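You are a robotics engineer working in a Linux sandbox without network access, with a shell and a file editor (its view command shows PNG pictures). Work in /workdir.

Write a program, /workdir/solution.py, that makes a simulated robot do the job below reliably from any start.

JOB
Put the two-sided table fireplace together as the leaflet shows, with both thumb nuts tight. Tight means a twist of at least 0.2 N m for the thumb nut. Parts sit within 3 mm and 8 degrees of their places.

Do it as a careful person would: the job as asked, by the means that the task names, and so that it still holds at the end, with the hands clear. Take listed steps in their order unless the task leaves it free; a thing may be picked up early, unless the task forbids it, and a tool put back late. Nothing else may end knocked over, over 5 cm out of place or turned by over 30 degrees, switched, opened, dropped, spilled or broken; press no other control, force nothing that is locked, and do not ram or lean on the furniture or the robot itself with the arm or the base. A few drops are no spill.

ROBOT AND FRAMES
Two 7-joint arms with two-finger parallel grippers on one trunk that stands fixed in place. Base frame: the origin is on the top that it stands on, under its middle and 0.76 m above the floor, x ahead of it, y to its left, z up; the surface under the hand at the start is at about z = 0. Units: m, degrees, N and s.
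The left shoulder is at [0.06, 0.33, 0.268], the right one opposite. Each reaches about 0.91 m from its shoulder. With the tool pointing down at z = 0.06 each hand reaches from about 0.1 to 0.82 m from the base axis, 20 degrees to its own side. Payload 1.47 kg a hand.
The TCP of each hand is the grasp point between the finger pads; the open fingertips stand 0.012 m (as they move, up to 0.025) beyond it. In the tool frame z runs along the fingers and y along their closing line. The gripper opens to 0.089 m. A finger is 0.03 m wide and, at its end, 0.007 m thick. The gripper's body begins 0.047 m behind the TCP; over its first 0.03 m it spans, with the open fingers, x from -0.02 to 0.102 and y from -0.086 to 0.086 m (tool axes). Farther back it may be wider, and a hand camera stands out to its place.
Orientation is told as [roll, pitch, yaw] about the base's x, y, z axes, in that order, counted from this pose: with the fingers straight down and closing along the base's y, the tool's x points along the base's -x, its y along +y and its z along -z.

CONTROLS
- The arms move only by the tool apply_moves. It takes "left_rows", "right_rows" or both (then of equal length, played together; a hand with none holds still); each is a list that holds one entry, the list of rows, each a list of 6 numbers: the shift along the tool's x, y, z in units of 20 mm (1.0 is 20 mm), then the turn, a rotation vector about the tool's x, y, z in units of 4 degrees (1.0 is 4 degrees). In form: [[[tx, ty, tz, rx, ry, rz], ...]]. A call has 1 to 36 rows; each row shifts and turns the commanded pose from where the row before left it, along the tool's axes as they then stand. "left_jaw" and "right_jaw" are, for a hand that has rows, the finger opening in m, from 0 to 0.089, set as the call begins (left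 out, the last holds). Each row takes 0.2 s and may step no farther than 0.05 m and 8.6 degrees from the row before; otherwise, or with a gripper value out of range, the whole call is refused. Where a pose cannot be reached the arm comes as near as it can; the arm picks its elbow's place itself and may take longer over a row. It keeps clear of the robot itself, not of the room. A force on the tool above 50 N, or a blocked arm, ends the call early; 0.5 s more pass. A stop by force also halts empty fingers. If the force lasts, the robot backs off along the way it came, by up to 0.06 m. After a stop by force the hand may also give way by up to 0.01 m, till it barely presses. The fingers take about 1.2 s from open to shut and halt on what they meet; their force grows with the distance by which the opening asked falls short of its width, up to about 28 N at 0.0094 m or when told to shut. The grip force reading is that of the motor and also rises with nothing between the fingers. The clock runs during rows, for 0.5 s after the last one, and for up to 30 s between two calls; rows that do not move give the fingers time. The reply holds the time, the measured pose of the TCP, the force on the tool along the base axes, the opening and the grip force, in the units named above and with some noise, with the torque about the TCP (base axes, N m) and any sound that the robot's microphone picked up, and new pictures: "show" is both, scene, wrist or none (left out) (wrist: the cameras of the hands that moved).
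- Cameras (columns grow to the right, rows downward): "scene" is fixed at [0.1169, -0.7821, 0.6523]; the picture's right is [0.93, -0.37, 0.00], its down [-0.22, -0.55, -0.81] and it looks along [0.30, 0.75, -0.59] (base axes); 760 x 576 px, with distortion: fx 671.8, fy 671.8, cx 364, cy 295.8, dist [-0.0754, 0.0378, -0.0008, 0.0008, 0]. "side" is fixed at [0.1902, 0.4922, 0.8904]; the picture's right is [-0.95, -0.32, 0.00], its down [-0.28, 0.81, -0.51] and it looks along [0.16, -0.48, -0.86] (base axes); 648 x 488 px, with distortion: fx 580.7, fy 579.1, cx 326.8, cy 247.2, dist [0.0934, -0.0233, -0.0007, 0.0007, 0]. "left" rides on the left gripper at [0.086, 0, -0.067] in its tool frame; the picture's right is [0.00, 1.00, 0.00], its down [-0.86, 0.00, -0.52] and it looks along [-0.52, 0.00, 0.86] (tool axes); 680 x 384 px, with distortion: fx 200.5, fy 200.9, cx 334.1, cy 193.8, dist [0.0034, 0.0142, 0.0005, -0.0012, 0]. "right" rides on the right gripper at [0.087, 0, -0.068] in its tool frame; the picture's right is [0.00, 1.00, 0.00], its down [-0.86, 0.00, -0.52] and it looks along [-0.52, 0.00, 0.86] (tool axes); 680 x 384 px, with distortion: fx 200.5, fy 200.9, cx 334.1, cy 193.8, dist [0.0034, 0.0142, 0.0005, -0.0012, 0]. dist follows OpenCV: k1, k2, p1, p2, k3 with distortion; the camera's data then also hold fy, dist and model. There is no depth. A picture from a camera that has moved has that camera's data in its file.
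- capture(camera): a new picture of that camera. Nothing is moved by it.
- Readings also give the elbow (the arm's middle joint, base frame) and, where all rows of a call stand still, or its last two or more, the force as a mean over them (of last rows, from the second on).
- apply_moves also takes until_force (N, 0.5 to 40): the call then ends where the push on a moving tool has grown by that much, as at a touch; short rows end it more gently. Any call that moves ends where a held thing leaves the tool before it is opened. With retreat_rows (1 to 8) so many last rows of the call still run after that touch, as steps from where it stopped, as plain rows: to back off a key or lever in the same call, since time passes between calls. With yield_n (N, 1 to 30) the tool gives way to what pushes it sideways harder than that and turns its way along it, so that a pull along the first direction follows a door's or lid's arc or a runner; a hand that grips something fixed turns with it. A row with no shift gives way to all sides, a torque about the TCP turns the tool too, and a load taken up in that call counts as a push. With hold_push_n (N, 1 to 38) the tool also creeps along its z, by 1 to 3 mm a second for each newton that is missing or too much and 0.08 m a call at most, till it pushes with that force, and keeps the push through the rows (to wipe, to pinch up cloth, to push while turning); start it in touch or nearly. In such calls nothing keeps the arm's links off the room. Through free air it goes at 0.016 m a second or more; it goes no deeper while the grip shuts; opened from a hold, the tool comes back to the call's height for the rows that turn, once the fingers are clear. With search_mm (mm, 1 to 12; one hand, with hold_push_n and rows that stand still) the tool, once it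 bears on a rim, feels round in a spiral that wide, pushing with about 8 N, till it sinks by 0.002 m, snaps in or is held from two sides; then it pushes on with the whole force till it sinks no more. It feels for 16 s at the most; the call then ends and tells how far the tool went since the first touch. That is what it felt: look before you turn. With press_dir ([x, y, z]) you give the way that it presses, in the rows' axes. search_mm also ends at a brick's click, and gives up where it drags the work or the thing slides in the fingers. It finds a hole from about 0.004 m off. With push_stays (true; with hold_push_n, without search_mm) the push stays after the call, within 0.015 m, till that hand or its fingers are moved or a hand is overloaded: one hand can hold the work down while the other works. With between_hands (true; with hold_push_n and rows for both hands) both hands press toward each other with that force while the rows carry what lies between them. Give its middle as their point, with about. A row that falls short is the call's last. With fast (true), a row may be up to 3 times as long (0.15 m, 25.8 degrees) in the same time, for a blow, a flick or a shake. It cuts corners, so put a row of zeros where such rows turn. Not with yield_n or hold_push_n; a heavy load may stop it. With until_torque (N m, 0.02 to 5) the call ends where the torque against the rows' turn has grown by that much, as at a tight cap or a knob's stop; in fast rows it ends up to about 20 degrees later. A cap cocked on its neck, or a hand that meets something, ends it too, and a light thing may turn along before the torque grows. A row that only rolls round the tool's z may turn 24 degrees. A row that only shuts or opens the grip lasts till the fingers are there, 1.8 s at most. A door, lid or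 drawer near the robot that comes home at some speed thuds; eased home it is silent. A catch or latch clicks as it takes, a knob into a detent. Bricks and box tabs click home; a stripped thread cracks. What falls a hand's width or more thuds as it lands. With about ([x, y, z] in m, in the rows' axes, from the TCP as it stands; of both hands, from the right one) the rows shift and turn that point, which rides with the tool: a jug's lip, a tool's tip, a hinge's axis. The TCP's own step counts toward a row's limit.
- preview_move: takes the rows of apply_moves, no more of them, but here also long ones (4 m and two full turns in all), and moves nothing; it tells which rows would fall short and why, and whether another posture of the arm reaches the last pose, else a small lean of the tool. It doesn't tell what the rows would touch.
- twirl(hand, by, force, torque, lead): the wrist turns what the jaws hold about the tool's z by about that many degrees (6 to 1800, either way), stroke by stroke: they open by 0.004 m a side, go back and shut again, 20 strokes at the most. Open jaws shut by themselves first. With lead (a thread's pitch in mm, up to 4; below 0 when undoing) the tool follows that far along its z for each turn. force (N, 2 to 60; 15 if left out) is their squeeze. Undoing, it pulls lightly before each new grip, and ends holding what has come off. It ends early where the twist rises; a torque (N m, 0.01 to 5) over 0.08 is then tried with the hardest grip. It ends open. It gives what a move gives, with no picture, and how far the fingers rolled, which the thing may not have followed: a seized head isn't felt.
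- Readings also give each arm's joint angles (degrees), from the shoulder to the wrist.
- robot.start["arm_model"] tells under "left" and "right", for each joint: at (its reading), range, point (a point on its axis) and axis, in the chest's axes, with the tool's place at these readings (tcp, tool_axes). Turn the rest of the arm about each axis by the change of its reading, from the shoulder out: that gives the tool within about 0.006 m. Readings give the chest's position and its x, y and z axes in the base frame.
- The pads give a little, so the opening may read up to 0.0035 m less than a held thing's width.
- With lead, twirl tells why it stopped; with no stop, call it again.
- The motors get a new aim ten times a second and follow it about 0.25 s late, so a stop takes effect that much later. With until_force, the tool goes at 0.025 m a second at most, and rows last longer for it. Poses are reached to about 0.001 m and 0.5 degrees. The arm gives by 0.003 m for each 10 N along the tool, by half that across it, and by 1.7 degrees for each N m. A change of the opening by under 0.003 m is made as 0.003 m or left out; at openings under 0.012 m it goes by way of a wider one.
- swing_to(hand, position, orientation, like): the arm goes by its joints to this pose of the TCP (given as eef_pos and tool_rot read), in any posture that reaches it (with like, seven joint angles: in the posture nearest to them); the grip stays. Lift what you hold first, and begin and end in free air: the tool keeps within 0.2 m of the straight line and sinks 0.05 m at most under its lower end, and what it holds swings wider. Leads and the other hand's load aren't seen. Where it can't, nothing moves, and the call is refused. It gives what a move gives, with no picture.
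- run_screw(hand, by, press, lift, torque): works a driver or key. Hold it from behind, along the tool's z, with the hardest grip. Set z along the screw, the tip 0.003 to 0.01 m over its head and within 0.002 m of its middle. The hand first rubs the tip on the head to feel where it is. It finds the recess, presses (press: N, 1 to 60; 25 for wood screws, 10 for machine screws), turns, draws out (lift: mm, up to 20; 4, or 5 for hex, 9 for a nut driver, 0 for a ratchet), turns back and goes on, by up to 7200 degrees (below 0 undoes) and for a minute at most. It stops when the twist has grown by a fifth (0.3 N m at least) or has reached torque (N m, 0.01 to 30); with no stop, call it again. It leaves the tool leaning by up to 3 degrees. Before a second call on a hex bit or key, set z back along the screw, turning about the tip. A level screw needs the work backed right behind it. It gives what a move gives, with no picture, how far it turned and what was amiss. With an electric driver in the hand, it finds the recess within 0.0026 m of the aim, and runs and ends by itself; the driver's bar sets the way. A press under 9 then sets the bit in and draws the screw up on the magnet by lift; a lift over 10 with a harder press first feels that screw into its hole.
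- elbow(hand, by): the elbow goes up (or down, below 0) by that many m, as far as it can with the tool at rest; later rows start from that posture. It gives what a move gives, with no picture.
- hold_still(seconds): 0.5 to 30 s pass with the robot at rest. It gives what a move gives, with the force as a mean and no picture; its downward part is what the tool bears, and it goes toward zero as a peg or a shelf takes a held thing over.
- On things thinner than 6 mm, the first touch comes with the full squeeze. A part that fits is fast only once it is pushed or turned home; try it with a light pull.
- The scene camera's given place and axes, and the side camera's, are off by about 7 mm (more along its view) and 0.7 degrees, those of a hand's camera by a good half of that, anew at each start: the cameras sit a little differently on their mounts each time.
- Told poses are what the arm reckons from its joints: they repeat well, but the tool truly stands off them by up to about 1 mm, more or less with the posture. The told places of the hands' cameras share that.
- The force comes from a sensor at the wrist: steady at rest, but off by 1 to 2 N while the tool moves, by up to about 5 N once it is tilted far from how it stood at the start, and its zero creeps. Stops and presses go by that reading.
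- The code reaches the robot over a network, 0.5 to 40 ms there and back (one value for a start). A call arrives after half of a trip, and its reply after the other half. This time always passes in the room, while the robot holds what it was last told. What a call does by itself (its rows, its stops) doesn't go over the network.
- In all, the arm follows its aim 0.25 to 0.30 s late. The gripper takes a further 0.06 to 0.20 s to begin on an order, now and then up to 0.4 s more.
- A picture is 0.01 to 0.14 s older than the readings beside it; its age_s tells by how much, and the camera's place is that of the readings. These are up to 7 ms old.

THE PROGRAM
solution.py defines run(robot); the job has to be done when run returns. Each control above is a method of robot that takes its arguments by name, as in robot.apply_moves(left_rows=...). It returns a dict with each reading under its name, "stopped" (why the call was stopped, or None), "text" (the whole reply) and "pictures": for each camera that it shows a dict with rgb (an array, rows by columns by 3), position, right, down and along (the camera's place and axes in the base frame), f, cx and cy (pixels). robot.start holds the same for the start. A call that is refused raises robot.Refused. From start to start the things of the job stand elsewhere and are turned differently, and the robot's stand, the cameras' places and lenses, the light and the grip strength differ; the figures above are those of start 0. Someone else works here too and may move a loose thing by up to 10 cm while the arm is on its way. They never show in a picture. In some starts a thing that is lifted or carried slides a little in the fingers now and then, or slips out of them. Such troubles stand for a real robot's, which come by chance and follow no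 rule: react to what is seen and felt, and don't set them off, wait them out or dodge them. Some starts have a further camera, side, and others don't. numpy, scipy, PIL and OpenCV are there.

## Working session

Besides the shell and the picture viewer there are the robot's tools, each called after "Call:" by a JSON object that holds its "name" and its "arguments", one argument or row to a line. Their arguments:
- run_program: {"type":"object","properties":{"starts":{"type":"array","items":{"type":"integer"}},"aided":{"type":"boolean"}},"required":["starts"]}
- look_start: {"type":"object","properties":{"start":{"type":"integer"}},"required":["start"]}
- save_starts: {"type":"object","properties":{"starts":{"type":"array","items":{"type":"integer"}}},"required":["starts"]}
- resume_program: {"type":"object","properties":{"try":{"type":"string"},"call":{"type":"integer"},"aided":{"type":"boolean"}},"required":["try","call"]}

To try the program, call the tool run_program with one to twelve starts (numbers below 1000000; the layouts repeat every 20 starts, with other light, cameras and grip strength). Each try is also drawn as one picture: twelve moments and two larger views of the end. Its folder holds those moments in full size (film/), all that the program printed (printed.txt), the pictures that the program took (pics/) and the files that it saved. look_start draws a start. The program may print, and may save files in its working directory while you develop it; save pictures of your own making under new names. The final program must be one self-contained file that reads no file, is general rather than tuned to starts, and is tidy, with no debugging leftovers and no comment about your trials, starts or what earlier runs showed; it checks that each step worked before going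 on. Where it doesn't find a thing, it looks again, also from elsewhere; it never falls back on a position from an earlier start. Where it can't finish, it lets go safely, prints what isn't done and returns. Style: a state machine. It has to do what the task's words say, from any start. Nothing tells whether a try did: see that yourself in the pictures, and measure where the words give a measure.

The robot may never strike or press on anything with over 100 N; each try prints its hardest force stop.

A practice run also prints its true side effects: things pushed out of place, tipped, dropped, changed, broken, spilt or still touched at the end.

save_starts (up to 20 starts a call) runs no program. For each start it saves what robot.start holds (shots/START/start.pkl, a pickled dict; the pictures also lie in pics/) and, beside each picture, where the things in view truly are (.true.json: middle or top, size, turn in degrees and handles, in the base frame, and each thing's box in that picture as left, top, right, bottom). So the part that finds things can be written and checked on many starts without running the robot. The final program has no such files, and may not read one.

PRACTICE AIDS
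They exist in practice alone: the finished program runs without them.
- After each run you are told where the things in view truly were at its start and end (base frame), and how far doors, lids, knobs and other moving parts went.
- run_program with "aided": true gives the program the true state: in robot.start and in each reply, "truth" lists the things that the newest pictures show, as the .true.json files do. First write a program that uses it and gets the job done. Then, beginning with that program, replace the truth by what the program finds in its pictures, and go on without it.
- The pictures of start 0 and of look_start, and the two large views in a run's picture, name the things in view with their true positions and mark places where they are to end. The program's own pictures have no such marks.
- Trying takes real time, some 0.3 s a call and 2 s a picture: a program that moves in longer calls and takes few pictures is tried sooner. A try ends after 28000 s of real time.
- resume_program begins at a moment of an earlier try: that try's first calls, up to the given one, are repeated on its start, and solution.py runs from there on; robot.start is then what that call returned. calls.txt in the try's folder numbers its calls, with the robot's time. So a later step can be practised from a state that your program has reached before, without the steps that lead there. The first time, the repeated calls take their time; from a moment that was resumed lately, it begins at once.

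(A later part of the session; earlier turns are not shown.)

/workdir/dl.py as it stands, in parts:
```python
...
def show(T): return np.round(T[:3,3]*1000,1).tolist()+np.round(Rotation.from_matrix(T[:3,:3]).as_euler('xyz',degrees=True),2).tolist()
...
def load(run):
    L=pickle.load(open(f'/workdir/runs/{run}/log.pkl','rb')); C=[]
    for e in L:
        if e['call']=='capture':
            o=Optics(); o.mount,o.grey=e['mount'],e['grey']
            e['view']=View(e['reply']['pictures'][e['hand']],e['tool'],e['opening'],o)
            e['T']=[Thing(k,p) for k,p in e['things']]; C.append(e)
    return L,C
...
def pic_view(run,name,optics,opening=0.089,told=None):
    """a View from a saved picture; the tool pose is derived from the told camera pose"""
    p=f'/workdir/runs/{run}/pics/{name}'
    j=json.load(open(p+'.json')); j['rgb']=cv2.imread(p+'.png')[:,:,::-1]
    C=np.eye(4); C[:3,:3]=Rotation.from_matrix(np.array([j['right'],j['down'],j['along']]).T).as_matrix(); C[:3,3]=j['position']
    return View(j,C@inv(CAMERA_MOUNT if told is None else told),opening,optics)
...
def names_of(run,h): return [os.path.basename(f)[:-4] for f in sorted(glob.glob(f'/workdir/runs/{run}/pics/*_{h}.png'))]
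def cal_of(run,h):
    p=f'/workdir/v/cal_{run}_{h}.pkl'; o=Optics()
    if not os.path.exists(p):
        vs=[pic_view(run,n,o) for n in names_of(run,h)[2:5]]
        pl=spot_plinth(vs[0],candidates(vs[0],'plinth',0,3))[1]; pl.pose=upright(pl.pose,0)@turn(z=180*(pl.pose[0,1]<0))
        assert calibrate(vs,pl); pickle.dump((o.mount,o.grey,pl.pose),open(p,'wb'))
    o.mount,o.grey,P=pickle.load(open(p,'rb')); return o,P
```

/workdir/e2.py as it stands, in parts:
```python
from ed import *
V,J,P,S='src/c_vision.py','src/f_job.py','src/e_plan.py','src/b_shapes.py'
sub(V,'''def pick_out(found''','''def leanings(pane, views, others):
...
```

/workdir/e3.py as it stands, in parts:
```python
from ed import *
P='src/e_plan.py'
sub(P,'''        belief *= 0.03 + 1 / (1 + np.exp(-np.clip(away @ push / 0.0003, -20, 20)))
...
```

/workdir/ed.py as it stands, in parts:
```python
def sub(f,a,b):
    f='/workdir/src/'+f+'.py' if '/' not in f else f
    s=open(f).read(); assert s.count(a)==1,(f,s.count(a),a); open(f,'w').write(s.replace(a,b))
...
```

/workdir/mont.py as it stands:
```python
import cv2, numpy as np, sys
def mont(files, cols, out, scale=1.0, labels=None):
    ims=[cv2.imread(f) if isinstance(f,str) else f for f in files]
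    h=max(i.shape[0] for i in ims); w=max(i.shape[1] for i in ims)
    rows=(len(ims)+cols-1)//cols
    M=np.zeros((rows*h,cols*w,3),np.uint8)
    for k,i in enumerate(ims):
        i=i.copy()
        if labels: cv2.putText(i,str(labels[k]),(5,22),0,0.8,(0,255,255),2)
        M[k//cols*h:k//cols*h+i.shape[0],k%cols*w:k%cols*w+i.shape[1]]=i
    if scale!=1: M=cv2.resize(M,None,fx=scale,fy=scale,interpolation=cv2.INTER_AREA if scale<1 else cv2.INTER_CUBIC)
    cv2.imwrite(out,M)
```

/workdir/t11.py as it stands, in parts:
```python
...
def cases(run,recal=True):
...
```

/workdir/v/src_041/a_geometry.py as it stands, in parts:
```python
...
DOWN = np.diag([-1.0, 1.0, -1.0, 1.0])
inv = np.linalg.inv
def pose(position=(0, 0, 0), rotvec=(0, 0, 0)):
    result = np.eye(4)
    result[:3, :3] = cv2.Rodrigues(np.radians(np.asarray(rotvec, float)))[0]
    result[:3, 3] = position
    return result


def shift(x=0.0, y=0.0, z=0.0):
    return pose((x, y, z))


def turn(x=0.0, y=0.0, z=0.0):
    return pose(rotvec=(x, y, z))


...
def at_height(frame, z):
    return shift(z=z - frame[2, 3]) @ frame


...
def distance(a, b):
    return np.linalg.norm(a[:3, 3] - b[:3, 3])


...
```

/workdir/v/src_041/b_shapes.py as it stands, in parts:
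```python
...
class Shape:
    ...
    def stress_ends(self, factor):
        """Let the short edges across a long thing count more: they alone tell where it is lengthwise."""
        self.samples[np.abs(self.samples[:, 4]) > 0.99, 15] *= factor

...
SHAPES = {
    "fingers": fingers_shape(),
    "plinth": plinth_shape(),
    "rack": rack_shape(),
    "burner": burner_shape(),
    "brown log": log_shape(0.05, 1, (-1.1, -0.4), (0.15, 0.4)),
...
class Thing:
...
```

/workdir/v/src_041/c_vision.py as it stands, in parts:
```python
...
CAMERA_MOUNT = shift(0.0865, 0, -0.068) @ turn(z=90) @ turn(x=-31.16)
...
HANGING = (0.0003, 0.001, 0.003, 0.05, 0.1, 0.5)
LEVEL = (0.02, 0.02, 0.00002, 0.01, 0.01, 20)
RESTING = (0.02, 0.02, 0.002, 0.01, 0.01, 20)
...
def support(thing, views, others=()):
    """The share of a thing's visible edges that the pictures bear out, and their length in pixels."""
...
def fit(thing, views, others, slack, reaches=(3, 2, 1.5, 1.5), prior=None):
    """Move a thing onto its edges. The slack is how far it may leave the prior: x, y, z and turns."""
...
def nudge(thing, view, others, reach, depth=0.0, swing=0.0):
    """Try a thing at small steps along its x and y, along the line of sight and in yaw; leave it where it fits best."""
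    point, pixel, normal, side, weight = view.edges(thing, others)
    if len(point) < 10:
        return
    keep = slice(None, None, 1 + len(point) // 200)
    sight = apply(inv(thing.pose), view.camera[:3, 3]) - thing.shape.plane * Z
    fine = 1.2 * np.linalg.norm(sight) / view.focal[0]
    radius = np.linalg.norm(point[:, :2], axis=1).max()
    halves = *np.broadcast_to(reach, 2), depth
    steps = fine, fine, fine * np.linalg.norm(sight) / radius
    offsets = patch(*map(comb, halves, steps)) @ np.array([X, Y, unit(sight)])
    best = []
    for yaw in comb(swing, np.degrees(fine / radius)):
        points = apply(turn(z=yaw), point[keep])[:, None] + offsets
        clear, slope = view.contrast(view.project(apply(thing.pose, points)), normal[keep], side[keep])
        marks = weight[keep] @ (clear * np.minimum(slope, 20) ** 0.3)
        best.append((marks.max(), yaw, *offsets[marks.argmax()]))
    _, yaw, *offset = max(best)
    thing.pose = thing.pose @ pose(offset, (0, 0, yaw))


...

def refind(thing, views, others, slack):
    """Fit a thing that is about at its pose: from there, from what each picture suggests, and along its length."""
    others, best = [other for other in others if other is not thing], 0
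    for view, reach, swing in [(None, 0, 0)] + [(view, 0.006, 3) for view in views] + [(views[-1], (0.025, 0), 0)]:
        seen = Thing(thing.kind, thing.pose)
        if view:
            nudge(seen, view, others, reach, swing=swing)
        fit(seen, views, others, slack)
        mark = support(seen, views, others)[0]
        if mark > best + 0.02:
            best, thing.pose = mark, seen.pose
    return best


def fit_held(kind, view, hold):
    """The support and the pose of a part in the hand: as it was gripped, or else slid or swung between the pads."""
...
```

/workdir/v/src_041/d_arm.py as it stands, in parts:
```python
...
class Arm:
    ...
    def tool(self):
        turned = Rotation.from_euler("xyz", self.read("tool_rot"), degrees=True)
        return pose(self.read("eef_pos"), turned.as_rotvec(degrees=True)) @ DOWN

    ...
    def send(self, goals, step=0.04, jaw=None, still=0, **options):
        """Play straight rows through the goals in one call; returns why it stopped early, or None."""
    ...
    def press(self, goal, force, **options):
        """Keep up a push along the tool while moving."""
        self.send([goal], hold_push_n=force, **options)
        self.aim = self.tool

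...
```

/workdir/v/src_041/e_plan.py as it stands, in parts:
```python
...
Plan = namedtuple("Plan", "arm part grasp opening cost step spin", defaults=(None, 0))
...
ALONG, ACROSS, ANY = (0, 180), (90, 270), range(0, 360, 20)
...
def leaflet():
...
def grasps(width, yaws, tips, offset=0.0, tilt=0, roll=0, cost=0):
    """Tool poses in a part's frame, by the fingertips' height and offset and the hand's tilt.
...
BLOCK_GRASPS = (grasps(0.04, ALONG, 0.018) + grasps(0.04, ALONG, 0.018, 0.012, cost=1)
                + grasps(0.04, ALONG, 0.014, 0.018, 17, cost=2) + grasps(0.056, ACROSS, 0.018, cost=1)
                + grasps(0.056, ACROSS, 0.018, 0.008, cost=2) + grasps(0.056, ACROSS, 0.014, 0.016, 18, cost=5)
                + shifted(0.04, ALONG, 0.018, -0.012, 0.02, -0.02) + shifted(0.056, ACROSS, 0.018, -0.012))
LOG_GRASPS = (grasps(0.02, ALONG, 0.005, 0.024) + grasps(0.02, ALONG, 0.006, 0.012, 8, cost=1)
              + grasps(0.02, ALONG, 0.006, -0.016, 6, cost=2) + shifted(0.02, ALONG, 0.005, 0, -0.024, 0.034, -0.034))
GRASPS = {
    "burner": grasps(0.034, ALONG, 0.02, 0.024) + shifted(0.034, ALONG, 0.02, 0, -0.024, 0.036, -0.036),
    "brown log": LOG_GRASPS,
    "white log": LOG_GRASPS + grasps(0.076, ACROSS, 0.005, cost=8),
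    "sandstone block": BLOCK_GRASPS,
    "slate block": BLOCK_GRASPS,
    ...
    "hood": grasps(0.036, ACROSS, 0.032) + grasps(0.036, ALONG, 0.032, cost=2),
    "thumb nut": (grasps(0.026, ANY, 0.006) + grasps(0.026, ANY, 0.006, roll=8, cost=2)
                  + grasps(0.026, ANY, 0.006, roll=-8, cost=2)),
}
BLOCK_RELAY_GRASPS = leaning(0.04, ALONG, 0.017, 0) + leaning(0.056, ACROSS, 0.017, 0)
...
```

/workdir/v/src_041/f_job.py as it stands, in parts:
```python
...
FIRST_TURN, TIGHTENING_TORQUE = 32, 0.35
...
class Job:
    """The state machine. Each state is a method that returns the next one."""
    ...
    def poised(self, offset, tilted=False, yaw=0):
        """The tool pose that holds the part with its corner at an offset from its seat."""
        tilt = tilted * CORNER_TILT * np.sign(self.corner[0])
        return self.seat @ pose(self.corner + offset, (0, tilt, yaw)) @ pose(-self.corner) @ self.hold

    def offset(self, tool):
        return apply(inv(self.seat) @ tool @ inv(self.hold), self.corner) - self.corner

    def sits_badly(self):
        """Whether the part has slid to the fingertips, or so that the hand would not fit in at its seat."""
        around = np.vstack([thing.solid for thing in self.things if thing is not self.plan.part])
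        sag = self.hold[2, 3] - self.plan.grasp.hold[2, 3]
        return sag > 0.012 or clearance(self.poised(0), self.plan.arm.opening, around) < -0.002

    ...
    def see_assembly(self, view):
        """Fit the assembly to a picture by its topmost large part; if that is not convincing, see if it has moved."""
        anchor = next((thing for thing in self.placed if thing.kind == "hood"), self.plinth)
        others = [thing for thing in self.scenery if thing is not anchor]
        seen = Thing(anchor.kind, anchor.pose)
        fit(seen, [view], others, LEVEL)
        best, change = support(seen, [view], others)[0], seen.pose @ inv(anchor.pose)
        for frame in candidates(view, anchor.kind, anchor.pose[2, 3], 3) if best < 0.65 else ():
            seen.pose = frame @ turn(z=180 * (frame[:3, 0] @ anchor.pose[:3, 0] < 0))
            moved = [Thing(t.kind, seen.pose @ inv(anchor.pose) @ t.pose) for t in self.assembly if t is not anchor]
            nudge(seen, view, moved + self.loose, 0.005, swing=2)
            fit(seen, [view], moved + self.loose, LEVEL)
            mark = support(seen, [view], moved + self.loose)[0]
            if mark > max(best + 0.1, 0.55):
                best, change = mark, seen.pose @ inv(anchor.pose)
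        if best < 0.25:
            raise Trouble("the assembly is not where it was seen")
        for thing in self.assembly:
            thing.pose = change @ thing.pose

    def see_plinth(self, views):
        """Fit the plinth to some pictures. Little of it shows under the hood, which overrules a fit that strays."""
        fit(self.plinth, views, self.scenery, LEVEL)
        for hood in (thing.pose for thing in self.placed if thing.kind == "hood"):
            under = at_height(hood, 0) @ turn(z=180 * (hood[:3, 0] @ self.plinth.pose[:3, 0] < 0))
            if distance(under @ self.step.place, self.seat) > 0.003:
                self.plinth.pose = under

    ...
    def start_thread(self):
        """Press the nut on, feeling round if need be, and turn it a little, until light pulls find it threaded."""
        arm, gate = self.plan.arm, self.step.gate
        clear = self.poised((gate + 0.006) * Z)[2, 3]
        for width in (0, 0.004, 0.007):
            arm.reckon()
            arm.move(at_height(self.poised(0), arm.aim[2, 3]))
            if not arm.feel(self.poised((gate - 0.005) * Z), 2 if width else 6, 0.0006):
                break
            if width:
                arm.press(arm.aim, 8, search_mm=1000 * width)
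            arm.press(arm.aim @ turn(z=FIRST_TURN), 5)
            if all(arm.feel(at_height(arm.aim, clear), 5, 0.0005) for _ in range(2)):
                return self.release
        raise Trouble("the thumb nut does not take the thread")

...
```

View /workdir/v/m.png

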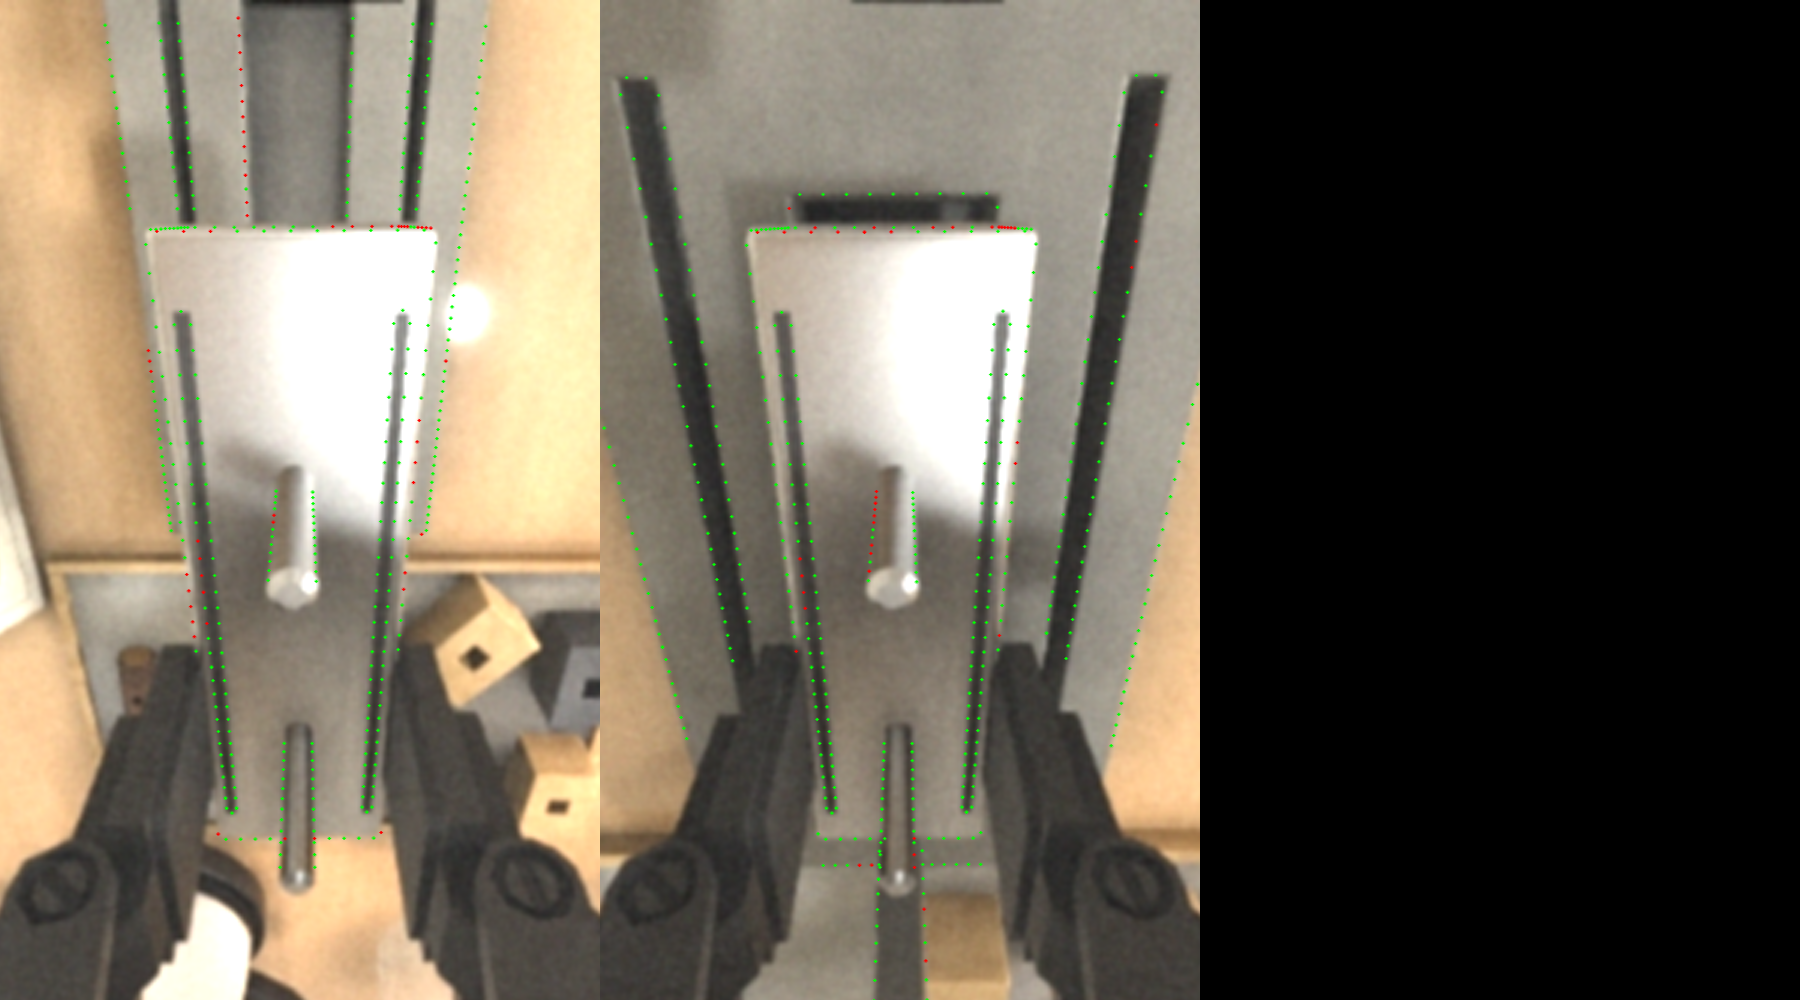

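```bash
cd /workdir && cat > t72.py <<'E'
from dl import *
for run in sys.argv[1:]:
    cal={h:cal_of(run,h) for h in ('left','right')}
    print(run,[show(c[1]) for c in cal.values()])
    for f in sorted(glob.glob(f'runs/{run}/pics/*_[lr]*.png'))[12:]:
        n=os.path.basename(f)[:-4]; o,P=cal[n[4:]]
        j=json.load(open(f[:-4]+'.json')); C=np.eye(4); C[:3,:3]=Rotation.from_matrix(np.array([j['right'],j['down'],j['along']]).T).as_matrix(); C[:3,3]=j['position']
        T=inv(P)@C@inv(CAMERA_MOUNT)@DOWN
        if abs(T[0,3])<.125 and abs(T[1,3])<.045 and T[2,3]<.203: print('  ',n[:5],*show(T),end=';')
    print()
E
python t72.py 041_start41 041_start44
```

```text
041_start41 [[369.3, -84.9, 0.0, 0.0, 0.0, -90.19], [368.9, -83.8, 0.0, 0.0, 0.0, -89.76]]
   087_l -24.3 -0.1 90.5 0.02 -0.21 179.75;   122_l -23.2 0.6 122.8 -0.08 0.5 179.85;   219_r 24.1 0.2 118.3 -0.05 0.08 -0.3;   251_l 100.1 -25.7 201.2 -0.0 17.12 -89.55;   291_l -100.1 -26.6 202.2 0.09 16.59 -89.56;   418_l -100.8 -26.7 202.2 -0.08 16.84 -89.95;   451_r -0.1 40.1 174.7 -0.09 -0.15 -0.35;   470_r 0.5 39.5 150.7 -0.01 0.14 -0.44;   493_r -1.5 -40.1 175.4 -0.06 0.17 -0.19;   506_r -0.3 -40.3 151.4 -0.09 0.13 -0.35;   558_r 100.3 -0.7 194.9 -0.29 -0.03 39.16;   600_r -99.1 -0.3 194.2 0.17 0.08 60.11;   610_r -112.1 -21.3 201.4 -0.12 -7.95 59.97;   621_r -112.9 -21.8 201.2 -0.11 -7.96 59.96;   667_l -99.5 -0.2 197.6 -0.06 0.16 119.9;
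041_start44 [[368.9, -35.0, 0.0, 0.0, 0.0, -90.14], [371.6, -34.8, 0.0, 0.0, 0.0, -89.88]]
   071_l -24.6 0.3 93.4 0.02 0.18 179.95;   112_l -24.0 0.1 121.4 -0.23 -0.04 -179.73;   151_r 24.8 -0.4 120.7 0.16 0.4 -0.2;   185_l 98.6 -25.6 202.2 0.03 16.28 -90.03;   233_l -100.9 -25.3 202.7 0.03 16.2 -90.06;   497_r -0.3 40.1 174.2 -0.02 0.18 -0.37;   513_r -0.6 40.5 150.7 -0.02 0.22 -0.25;   521_r -1.0 39.7 150.5 -0.01 0.25 -0.26;   529_r -0.5 38.6 150.5 -0.01 0.22 -0.03;   553_r 0.0 -40.2 174.4 0.08 0.11 -0.03;   577_r -0.6 -40.6 150.4 0.37 0.07 -0.62;   629_r 100.5 -1.3 192.2 -0.07 -0.06 39.89;   693_r -99.4 -0.8 195.5 0.02 -0.13 60.34;
```

```bash
cd /workdir && python -c "
from dl import *
run='041_start41'
f=[x for x in sorted(glob.glob(f'runs/{run}/pics/*.png')) if 590<int(os.path.basename(x)[:3])<640][:8]
mont([cv2.imread(x)[80:360,190:480] for x in f],4,'v/m.png',1.6,[os.path.basename(x)[:5] for x in f])
run='041_start44'
f=[x for x in sorted(glob.glob(f'runs/{run}/pics/*.png')) if 245<int(os.path.basename(x)[:3])<480]
print([os.path.basename(x)[:5] for x in f])
"
```

```text
['248_l', '251_l', '255_l', '264_l', '268_l', '286_l', '292_r', '296_r', '304_r', '309_r', '353_r', '357_r', '368_r', '374_l', '378_l', '386_l', '390_l', '411_l', '414_l', '419_l', '427_l', '433_l', '445_r', '449_r', '457_r', '462_r', '477_r']
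```

View /workdir/v/m.png

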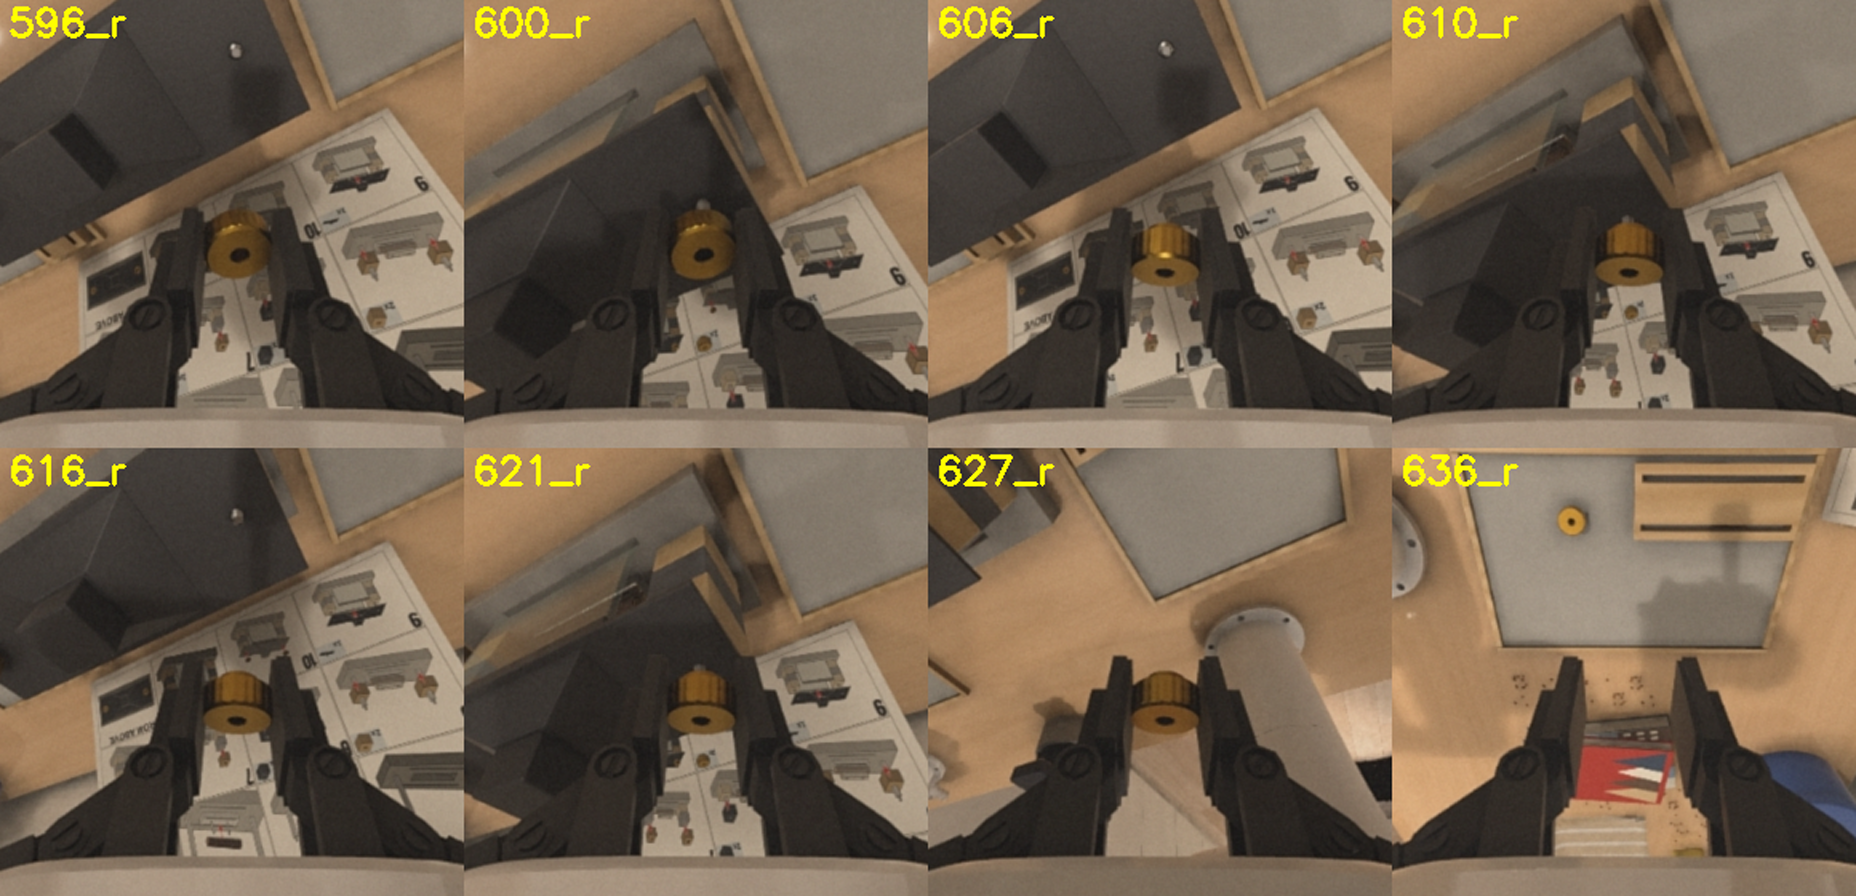

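```bash
cd /workdir && cat > t73.py <<'E'
from dl import *
g=GRASPS['thumb nut'][0]
for run in ('041_start41','041_start39','041_start42','041_start44','039_start35','039_start36','039_start38'):
  for h in ('left','right'):
    o,P=cal_of(run,h); N=names_of(run,h); last=int(sorted(os.listdir(f'runs/{run}/pics'))[-1][:3])
    for i,n in enumerate(N):
        if int(n[:3])<last-150: continue
        v=pic_view(run,n,o,.025); T=inv(P)@v.tool
        if abs(abs(T[0,3])-.1)<.005 and abs(T[1,3])<.005 and .185<T[2,3]<.2:
            m,f=fit_held('thumb nut',v,g.hold); best=[]
            for r in (-8,-4,0,4,8):
                s=Thing('thumb nut',f@shift(z=.012)@turn(x=r)@shift(z=-.012)); fit(s,[v],(),(.0003,.001,.003,5,.1,.5)); best.append((support(s,[v])[0],s.pose))
            b=max(best,key=lambda x:x[0])
            print(run,n,'take',show(pic_view(run,N[i-2],o).tool@DOWN)[3:5],round(m,2),show(inv(v.tool@inv(g.hold))@f)[:3],'free roll',round(b[0],2),show(inv(v.tool@inv(g.hold))@b[1]))
E
python t73.py; python -c "
from dl import *
run='041_start44'
f=[glob.glob(f'runs/{run}/pics/{n}_*.png')[0] for n in (304,309,353,357,419,427,433,445)]
mont([cv2.imread(x)[0:360,150:520] for x in f],4,'v/m.png',1.25,[os.path.basename(x)[:5] for x in f])
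for n in ('304_right','309_right','353_right','357_right','427_left','433_left'):
    o,P=cal_of(run,n[4:]); print(n,show(inv(P)@pic_view(run,n,o).tool@DOWN))
"
```

```text
041_start41 667_left take [8.09, 0.21] 0.56 [-0.0, 0.1, -3.0] free roll 0.66 [0.0, -1.4, -2.4, -7.63, 0.01, -0.0]
041_start41 558_right take [0.03, -0.16] 0.8 [-0.1, -0.1, -0.6] free roll 0.8 [-0.1, 0.0, -0.5, 0.28, -0.01, -0.0]
041_start41 600_right take [8.0, 0.07] 0.71 [-0.0, 0.6, 0.9] free roll 0.82 [-0.1, -1.4, 1.3, -7.6, -0.01, 0.0]
041_start39 640_left take [-0.02, 0.09] 0.79 [-0.1, 0.1, -1.5] free roll 0.79 [-0.2, 0.2, -1.4, 0.39, -0.01, -0.0]
041_start39 563_right take [0.05, -0.0] 0.86 [-0.0, -0.0, -1.8] free roll 0.87 [-0.1, -0.2, -1.8, -0.6, -0.01, 0.0]
041_start42 745_left take [0.1, 0.06] 0.8 [-0.1, 0.0, -1.6] free roll 0.8 [-0.2, -0.3, -1.6, -0.98, -0.02, 0.0]
041_start42 668_right take [-0.18, -0.04] 0.86 [-0.1, -0.1, 1.2] free roll 0.87 [-0.1, -0.1, 1.3, 0.2, -0.01, -0.0]
041_start44 629_right take [-0.06, -0.04] 0.81 [-0.0, -0.1, 2.1] free roll 0.83 [-0.1, 0.1, 2.2, 0.79, -0.01, -0.0]
041_start44 693_right take [-0.18, 0.09] 0.81 [-0.2, -0.2, -1.0] free roll 0.82 [-0.3, -0.4, -0.8, -0.81, -0.03, 0.0]
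039_start35 605_right take [0.11, -0.0] 0.84 [-0.1, -0.1, -0.8] free roll 0.85 [-0.2, -0.2, -0.7, -0.4, -0.01, 0.0]
039_start35 671_right take [-0.06, -0.07] 0.84 [-0.1, -0.1, -1.6] free roll 0.86 [-0.2, 0.2, -1.6, 1.13, -0.02, -0.0]
039_start36 525_right take [-0.19, 0.05] 0.85 [-0.1, 0.0, -1.3] free roll 0.86 [-0.3, -0.1, -1.1, -0.4, -0.03, 0.0]
039_start36 566_right take [7.99, -0.29] 0.8 [-0.1, 0.5, 0.7] free roll 0.86 [-0.2, -1.0, 0.8, -5.42, -0.02, 0.0]
039_start38 512_right take [-0.2, 0.04] 0.87 [-0.0, 0.0, 0.9] free roll 0.87 [-0.1, -0.2, 1.0, -0.94, -0.01, 0.0]
039_start38 554_right take [7.97, -0.09] 0.76 [-0.0, 0.4, 1.0] free roll 0.83 [-0.1, -1.2, 1.1, -6.03, -0.01, 0.0]
304_right [-100.3, -60.7, 221.8, -0.03, 0.06, -90.66]
309_right [-124.1, 1.1, 205.7, -0.19, 0.63, -90.12]
353_right [-124.3, -58.9, 220.5, -0.16, -0.4, -90.1]
357_right [-100.2, 0.6, 205.6, -0.16, 0.67, -90.01]
427_left [-0.6, -145.8, 220.9, 0.0, -14.91, 90.28]
433_left [-0.2, -144.5, 222.4, -0.15, -15.34, 90.3]
```

View /workdir/v/m.png

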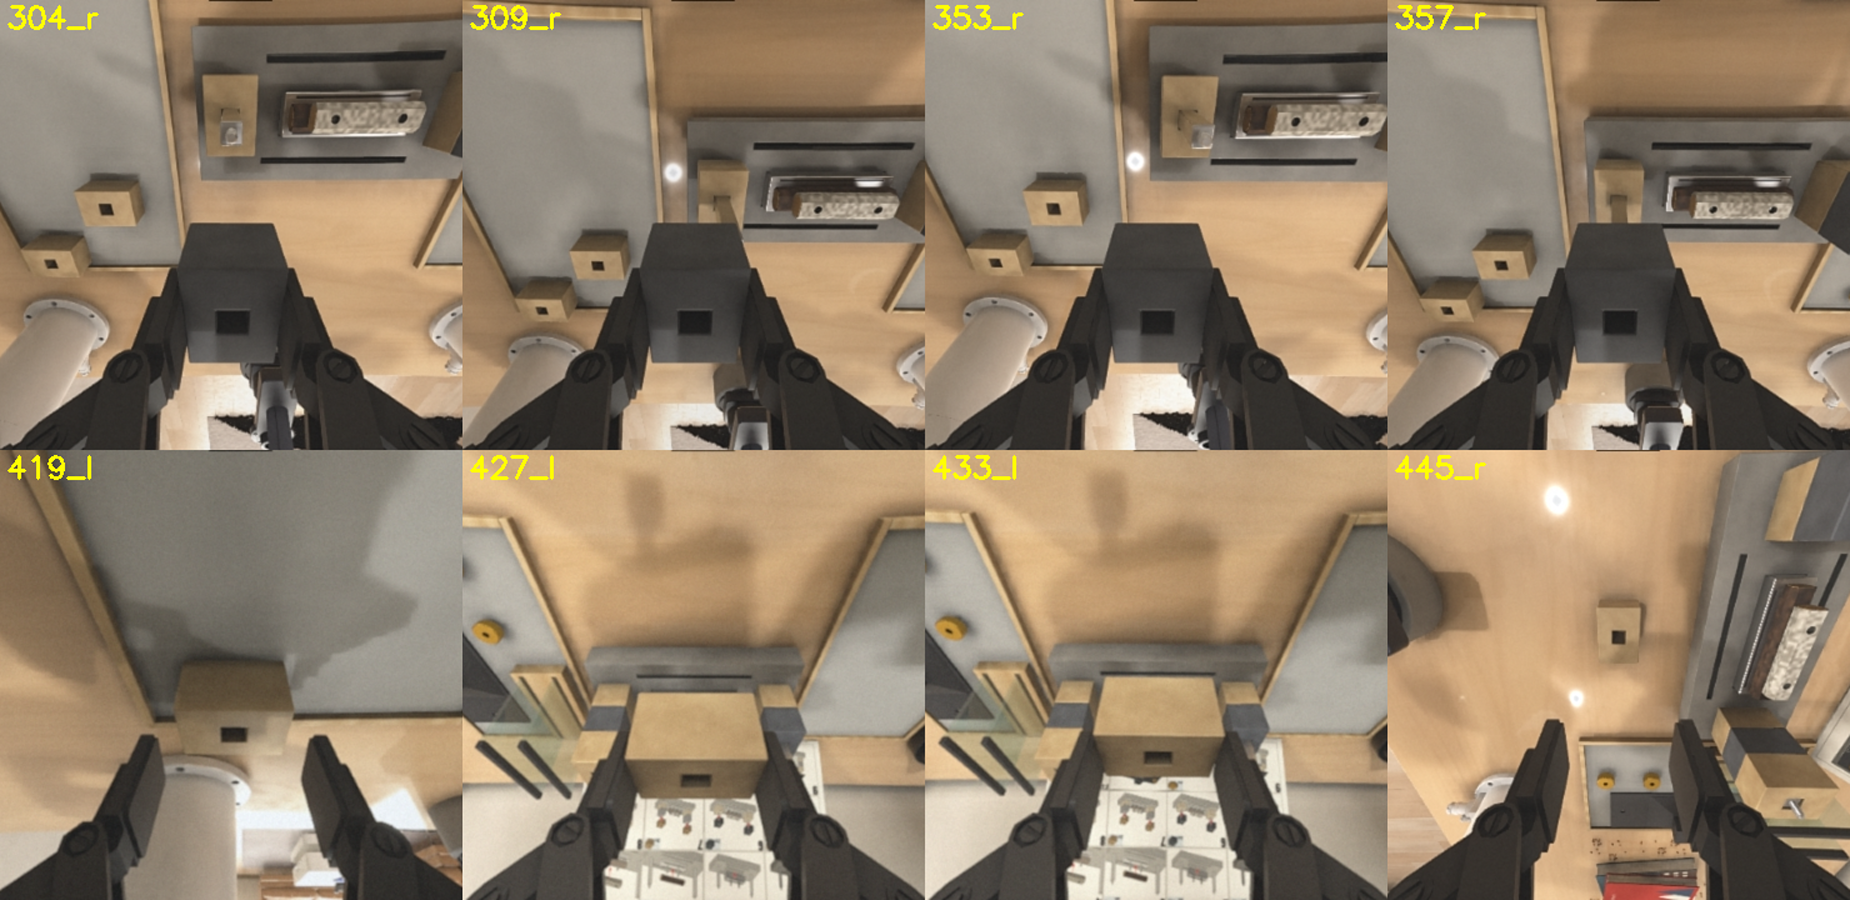

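```bash
cd /workdir; cat > e4.py <<'E'
from ed import *
V,J,P,S,A='src/c_vision.py','src/f_job.py','src/e_plan.py','src/b_shapes.py','src/d_arm.py'
sub(V,"LEVEL = (","SETTLED = (0.0005, 0.0005, 0.00002, 0.01, 0.01, 0.5)\nLEVEL = (")
sub(V,"        marks = weight[keep] @ (clear * np.minimum(slope, 20) ** 0.3)\n","        marks = weight[keep] @ (clear * np.minimum(slope, 20) ** 0.3) * (1 - 1.5 * np.linalg.norm(offsets, axis=1))\n")
sub(V,"def refind(thing, views, others, slack):","def refind(thing, views, others, slack, swing=3):")
sub(V,'''    for view, reach, swing in [(None, 0, 0)] + [(view, 0.006, 3) for view in views] + [(views[-1], (0.025, 0), 0)]:
''','''    for view, reach, yaw in [(None, 0, 0)] + [(view, 0.006, swing) for view in views] + [(views[-1], (0.025, 0), 0)]:
''')
sub(V,"nudge(seen, view, others, reach, swing=swing)","nudge(seen, view, others, reach, swing=yaw)")
sub(J,'''        fit(seen, [view], others, LEVEL)
        best, change = support(seen, [view], others)[0], seen.pose @ inv(anchor.pose)
''','''        best, change = refind(seen, [view], others, SETTLED, 0.5), seen.pose @ inv(anchor.pose)
''')
sub(J,'''            nudge(seen, view, moved + self.loose, 0.005, swing=2)
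            fit(seen, [view], moved + self.loose, LEVEL)
            mark = support(seen, [view], moved + self.loose)[0]
''','''            mark = refind(seen, [view], moved + self.loose, SETTLED)
''')
sub(J,"        fit(self.plinth, views, self.scenery, LEVEL)\n","        refind(self.plinth, views, self.scenery, SETTLED, 0)\n")
sub(J,'''        sag = self.hold[2, 3] - self.plan.grasp.hold[2, 3]
        return sag > 0.012 or''','''        slide = distance(self.hold, self.plan.grasp.hold)
        return slide > 0.012 or''')
sub(J,"has slid to the fingertips, or so","has slid far in the fingers, or so")
sub(J,"arm.press(arm.aim @ turn(z=FIRST_TURN), 5)","arm.press(self.poised(self.offset(arm.aim), yaw=-FIRST_TURN), 5)")
sub(A,'''        """Keep up a push along the tool while moving."""
        self.send([goal], hold_push_n=force, **options)''','''        """Keep up a downward push while moving."""
        self.send([goal], hold_push_n=force, press_dir=(-self.aim[2, :3]).tolist(), **options)''')
sub(P,'''    "thumb nut": (grasps(0.026, ANY, 0.006) + grasps(0.026, ANY, 0.006, roll=8, cost=2)
                  + grasps(0.026, ANY, 0.006, roll=-8, cost=2)),
''','''    "thumb nut": [grasp for tilt in (0, 6, -6, 11, -11)
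                  for grasp in grasps(0.026, ANY, 0.006, 0, tilt, cost=abs(tilt) / 2)],
''')
E
python e4.py; cat > t74.py <<'E'
from dl import *
if len(sys.argv)>1: SHAPES['plinth'].stress_ends(float(sys.argv[1]))
L,C=load('036_start29'); A=[e for e in C if e['state']=='align']; cases=[]
for a,b in zip(A[::2],A[1::2]):
    if distance(at_height(b['tool'],0),b['T'][0].pose)>.125: continue
    held=min((t for t in b['T'][1+a['step']:] if t.kind==a['part']),key=lambda t:distance(t.pose,b['tool']))
    cases.append((f"29/{a['n']}",a['step'],b['T'][0].pose,[a['view'],b['view']],b['hold'],[t for t in b['T'][1+a['step']:] if t is not held]))
for run,h,st,n,g in (('041_start43','left',0,(64,69),GRASPS['burner'][1]),('041_start43','left',1,(101,105),LOG_GRASPS[1]),('041_start43','right',1,(312,316),LOG_GRASPS[0]),('041_start44','right',6,(304,357),BLOCK_GRASPS[0]),('041_start41','right',13,(596,600),GRASPS['thumb nut'][0])):
    o,P=cal_of(run,h); cases.append((run[-2:]+f'/{n[0]}',st,P,[pic_view(run,f'{i:03d}_{h}',o,g.width) for i in n],g.hold,[]))
for name,st,P,vs,hold,loose in cases:
    out=[];t0=time.time(); S=leaflet(); H=[fit_held(S[st].kind,v,hold)[1] for v in vs]; t0=time.time()
    for d in ((0,0),(.0045,.0025),(-.010,-.002),(.02,0)):
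        j=Job.__new__(Job); j.plinth=Thing('plinth',P@shift(*d)); j.steps=S; j.placed=[Thing(s.kind,j.plinth.pose@s.place) for s in S[:st]]
        part=Thing(S[st].kind,H[0]); j.loose=loose+[part]; j.plan=Plan(None,part,None,0,0,S[st],0)
        j.see_assembly(vs[0]); j.see_plinth(vs[:1]); a=(inv(P)@j.plinth.pose)[0,3]*1000
        part.pose=H[1]; j.see_plinth(vs); out.append('%5.1f >%5.1f %4.1f'%(a,*(inv(P)@j.plinth.pose)[:2,3]*1000))
    print(name.ljust(7),S[st].kind[:6].ljust(6),' | '.join(out),round(support(j.plinth,vs,j.scenery)[0],2),round((time.time()-t0)/4,1))
E
(python t74.py > v/t74a.txt &  python t74.py 3 > v/t74b.txt; wait); cat v/t74a.txt; echo; cat v/t74b.txt
```

```text
29/53   burner  -0.0 >  0.8  0.3 |   4.5 > -0.7  0.3 | -10.0 >-10.1  0.4 |  20.0 >  0.9  0.3 0.7 0.3
29/85   brown   -0.0 >  0.2  0.3 |  -0.0 >  0.2  0.3 |  -0.0 >  0.2  0.3 |   0.1 > -0.1  0.3 0.78 0.4
29/205  white   -0.0 >  0.1 -0.1 |  -0.0 >  0.2 -0.1 |  -9.9 >  0.3 -0.1 |  19.4 > 12.9 -0.1 0.74 0.4
29/236  sandst   0.0 > -0.1  0.1 |   0.0 > -0.1  0.1 |  -0.0 > -0.1  0.1 |  -0.0 > -0.1  0.1 0.72 0.4
29/266  sandst  -0.0 > -0.4 -0.3 |   0.0 > -0.4 -0.3 |  -0.0 > -0.4 -0.3 |  -0.0 > -0.4 -0.3 0.74 0.4
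29/297  slate   -0.0 >  0.2 -0.0 |  -0.0 >  0.2 -0.0 |  -0.0 >  0.2 -0.0 |   0.0 >  0.2 -0.0 0.74 0.4
29/329  slate    0.0 >  0.1 -0.1 |   0.9 >  0.9 -0.1 |   0.9 >  0.9 -0.1 |   0.0 >  0.1 -0.1 0.81 0.4
29/363  sandst  -0.0 > -0.3  0.1 |   0.0 > -0.3  0.1 |  -0.3 > -0.4  0.1 |  -0.0 > -0.3  0.1 0.43 0.4
29/418  sandst   0.0 > -0.0 -0.1 |   0.0 > -0.0 -0.1 |  -0.0 > -0.0 -0.1 |   0.0 > -0.0 -0.1 0.81 0.4
29/453  glass   -0.0 > -0.2  0.0 |   0.0 > -0.2  0.0 |  -0.1 > -0.3  0.0 |  -0.2 > -0.3  0.0 0.75 0.3
29/507  glass    0.1 >  0.5 -0.1 |   0.2 >  0.5 -0.1 |   0.1 >  0.5 -0.1 |   0.6 >  0.7 -0.1 0.67 0.3

29/53   burner  -0.0 >  0.8  0.3 |   4.5 >  0.8  0.3 | -10.0 >  0.8  0.3 |  20.0 >  0.8  0.3 0.68 0.4
29/85   brown   -0.0 >  0.2  0.3 |  -0.0 >  0.2  0.3 |  -0.0 >  0.2  0.3 |   0.0 > -0.7  0.3 0.76 0.4
29/205  white   -0.0 >  0.1 -0.1 |  -0.0 >  0.1 -0.1 |  -0.0 >  0.1 -0.1 |  18.8 >  0.1 -0.1 0.78 0.4
29/236  sandst   0.0 > -0.1  0.1 |   0.0 > -0.1  0.1 |   0.0 > -0.1  0.1 |   0.0 > -0.1  0.1 0.72 0.4
29/266  sandst  -0.0 > -0.5 -0.3 |  -0.0 > -0.5 -0.3 |  -0.0 > -0.5 -0.3 |  -0.0 > -0.5 -0.3 0.74 0.4
29/297  slate    0.0 >  0.2 -0.0 |   0.0 >  0.2 -0.0 |   0.0 >  0.2 -0.0 |   0.0 >  0.2 -0.0 0.74 0.4
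29/329  slate   -0.1 >  0.7 -0.1 |   0.9 >  0.9 -0.1 |   0.9 >  0.9 -0.1 |  -0.0 >  0.7 -0.1 0.81 0.4
29/363  sandst  -0.0 > -0.3  0.1 |  -0.0 > -0.3  0.1 |  -0.0 > -0.3  0.1 |   0.0 > -0.3  0.1 0.43 0.4
29/418  sandst   0.0 > -0.0 -0.1 |   0.0 > -0.0 -0.1 |   0.0 > -0.0 -0.1 |   0.0 > -0.0 -0.1 0.81 0.4
29/453  glass   -0.1 > -0.3  0.0 |  -0.0 > -0.3  0.0 |  -0.1 > -0.3  0.0 |  -0.1 > -0.3  0.0 0.73 0.3
29/507  glass    0.1 >  0.5 -0.1 |   0.1 >  0.5 -0.1 |   0.1 >  0.5 -0.1 |   0.3 >  0.6 -0.1 0.65 0.3
29/553  hood     0.0 >  0.1 -0.1 |   0.3 >  0.2 -0.1 | -14.8 >-14.0  3.6 |   0.1 >  0.1 -0.1 0.49 1.2
29/581  thumb    0.1 > -0.1 -0.1 |   0.1 > -0.1 -0.1 |   0.1 > -0.1 -0.1 |   0.1 > -0.1 -0.1 0.83 0.3
29/643  thumb    0.0 > -0.0  0.6 |   0.0 > -0.0  0.6 |   0.0 > -0.0  0.6 |   0.0 > -0.0  0.6 0.68 0.3
43/64   burner   0.1 > -0.1 -0.4 |   4.5 > -0.1 -0.4 |  -9.9 > -0.1 -0.3 |  20.0 > -0.1 -0.3 0.61 0.2
43/101  brown    0.2 >  0.1 -0.1 |   0.2 >  0.1 -0.1 |   0.1 >  0.1 -0.1 |   0.2 >  0.1 -0.1 0.7 0.3
43/312  brown   -0.7 > -0.6  0.2 |  -0.7 > -0.6  0.2 |  -0.7 > -0.6  0.2 |  -0.6 > -0.6  0.2 0.77 0.3
44/304  slate   -0.1 > -0.1  0.5 |  -0.1 > -0.1  0.5 |  -0.1 > -0.1  0.5 |  -0.1 > -0.1  0.5 0.85 0.3
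41/596  thumb   -0.5 > -1.2 -0.7 |  -0.5 > -1.2 -0.7 |  -0.5 > -1.2 -0.7 |  -0.5 > -1.2 -0.7 0.66 0.9Traceback (most recent call last):
  File "/workdir/t74.py", line 15, in <module>
    j.see_assembly(vs[0]); j.see_plinth(vs[:1]); a=(inv(P)@j.plinth.pose)[0,3]*1000
    ~~~~~~~~~~~~~~^^^^^^^
  File "/workdir/src/f_job.py", line 207, in see_assembly
    raise Trouble("the assembly is not where it was seen")
dl.Trouble: the assembly is not where it was seen
```

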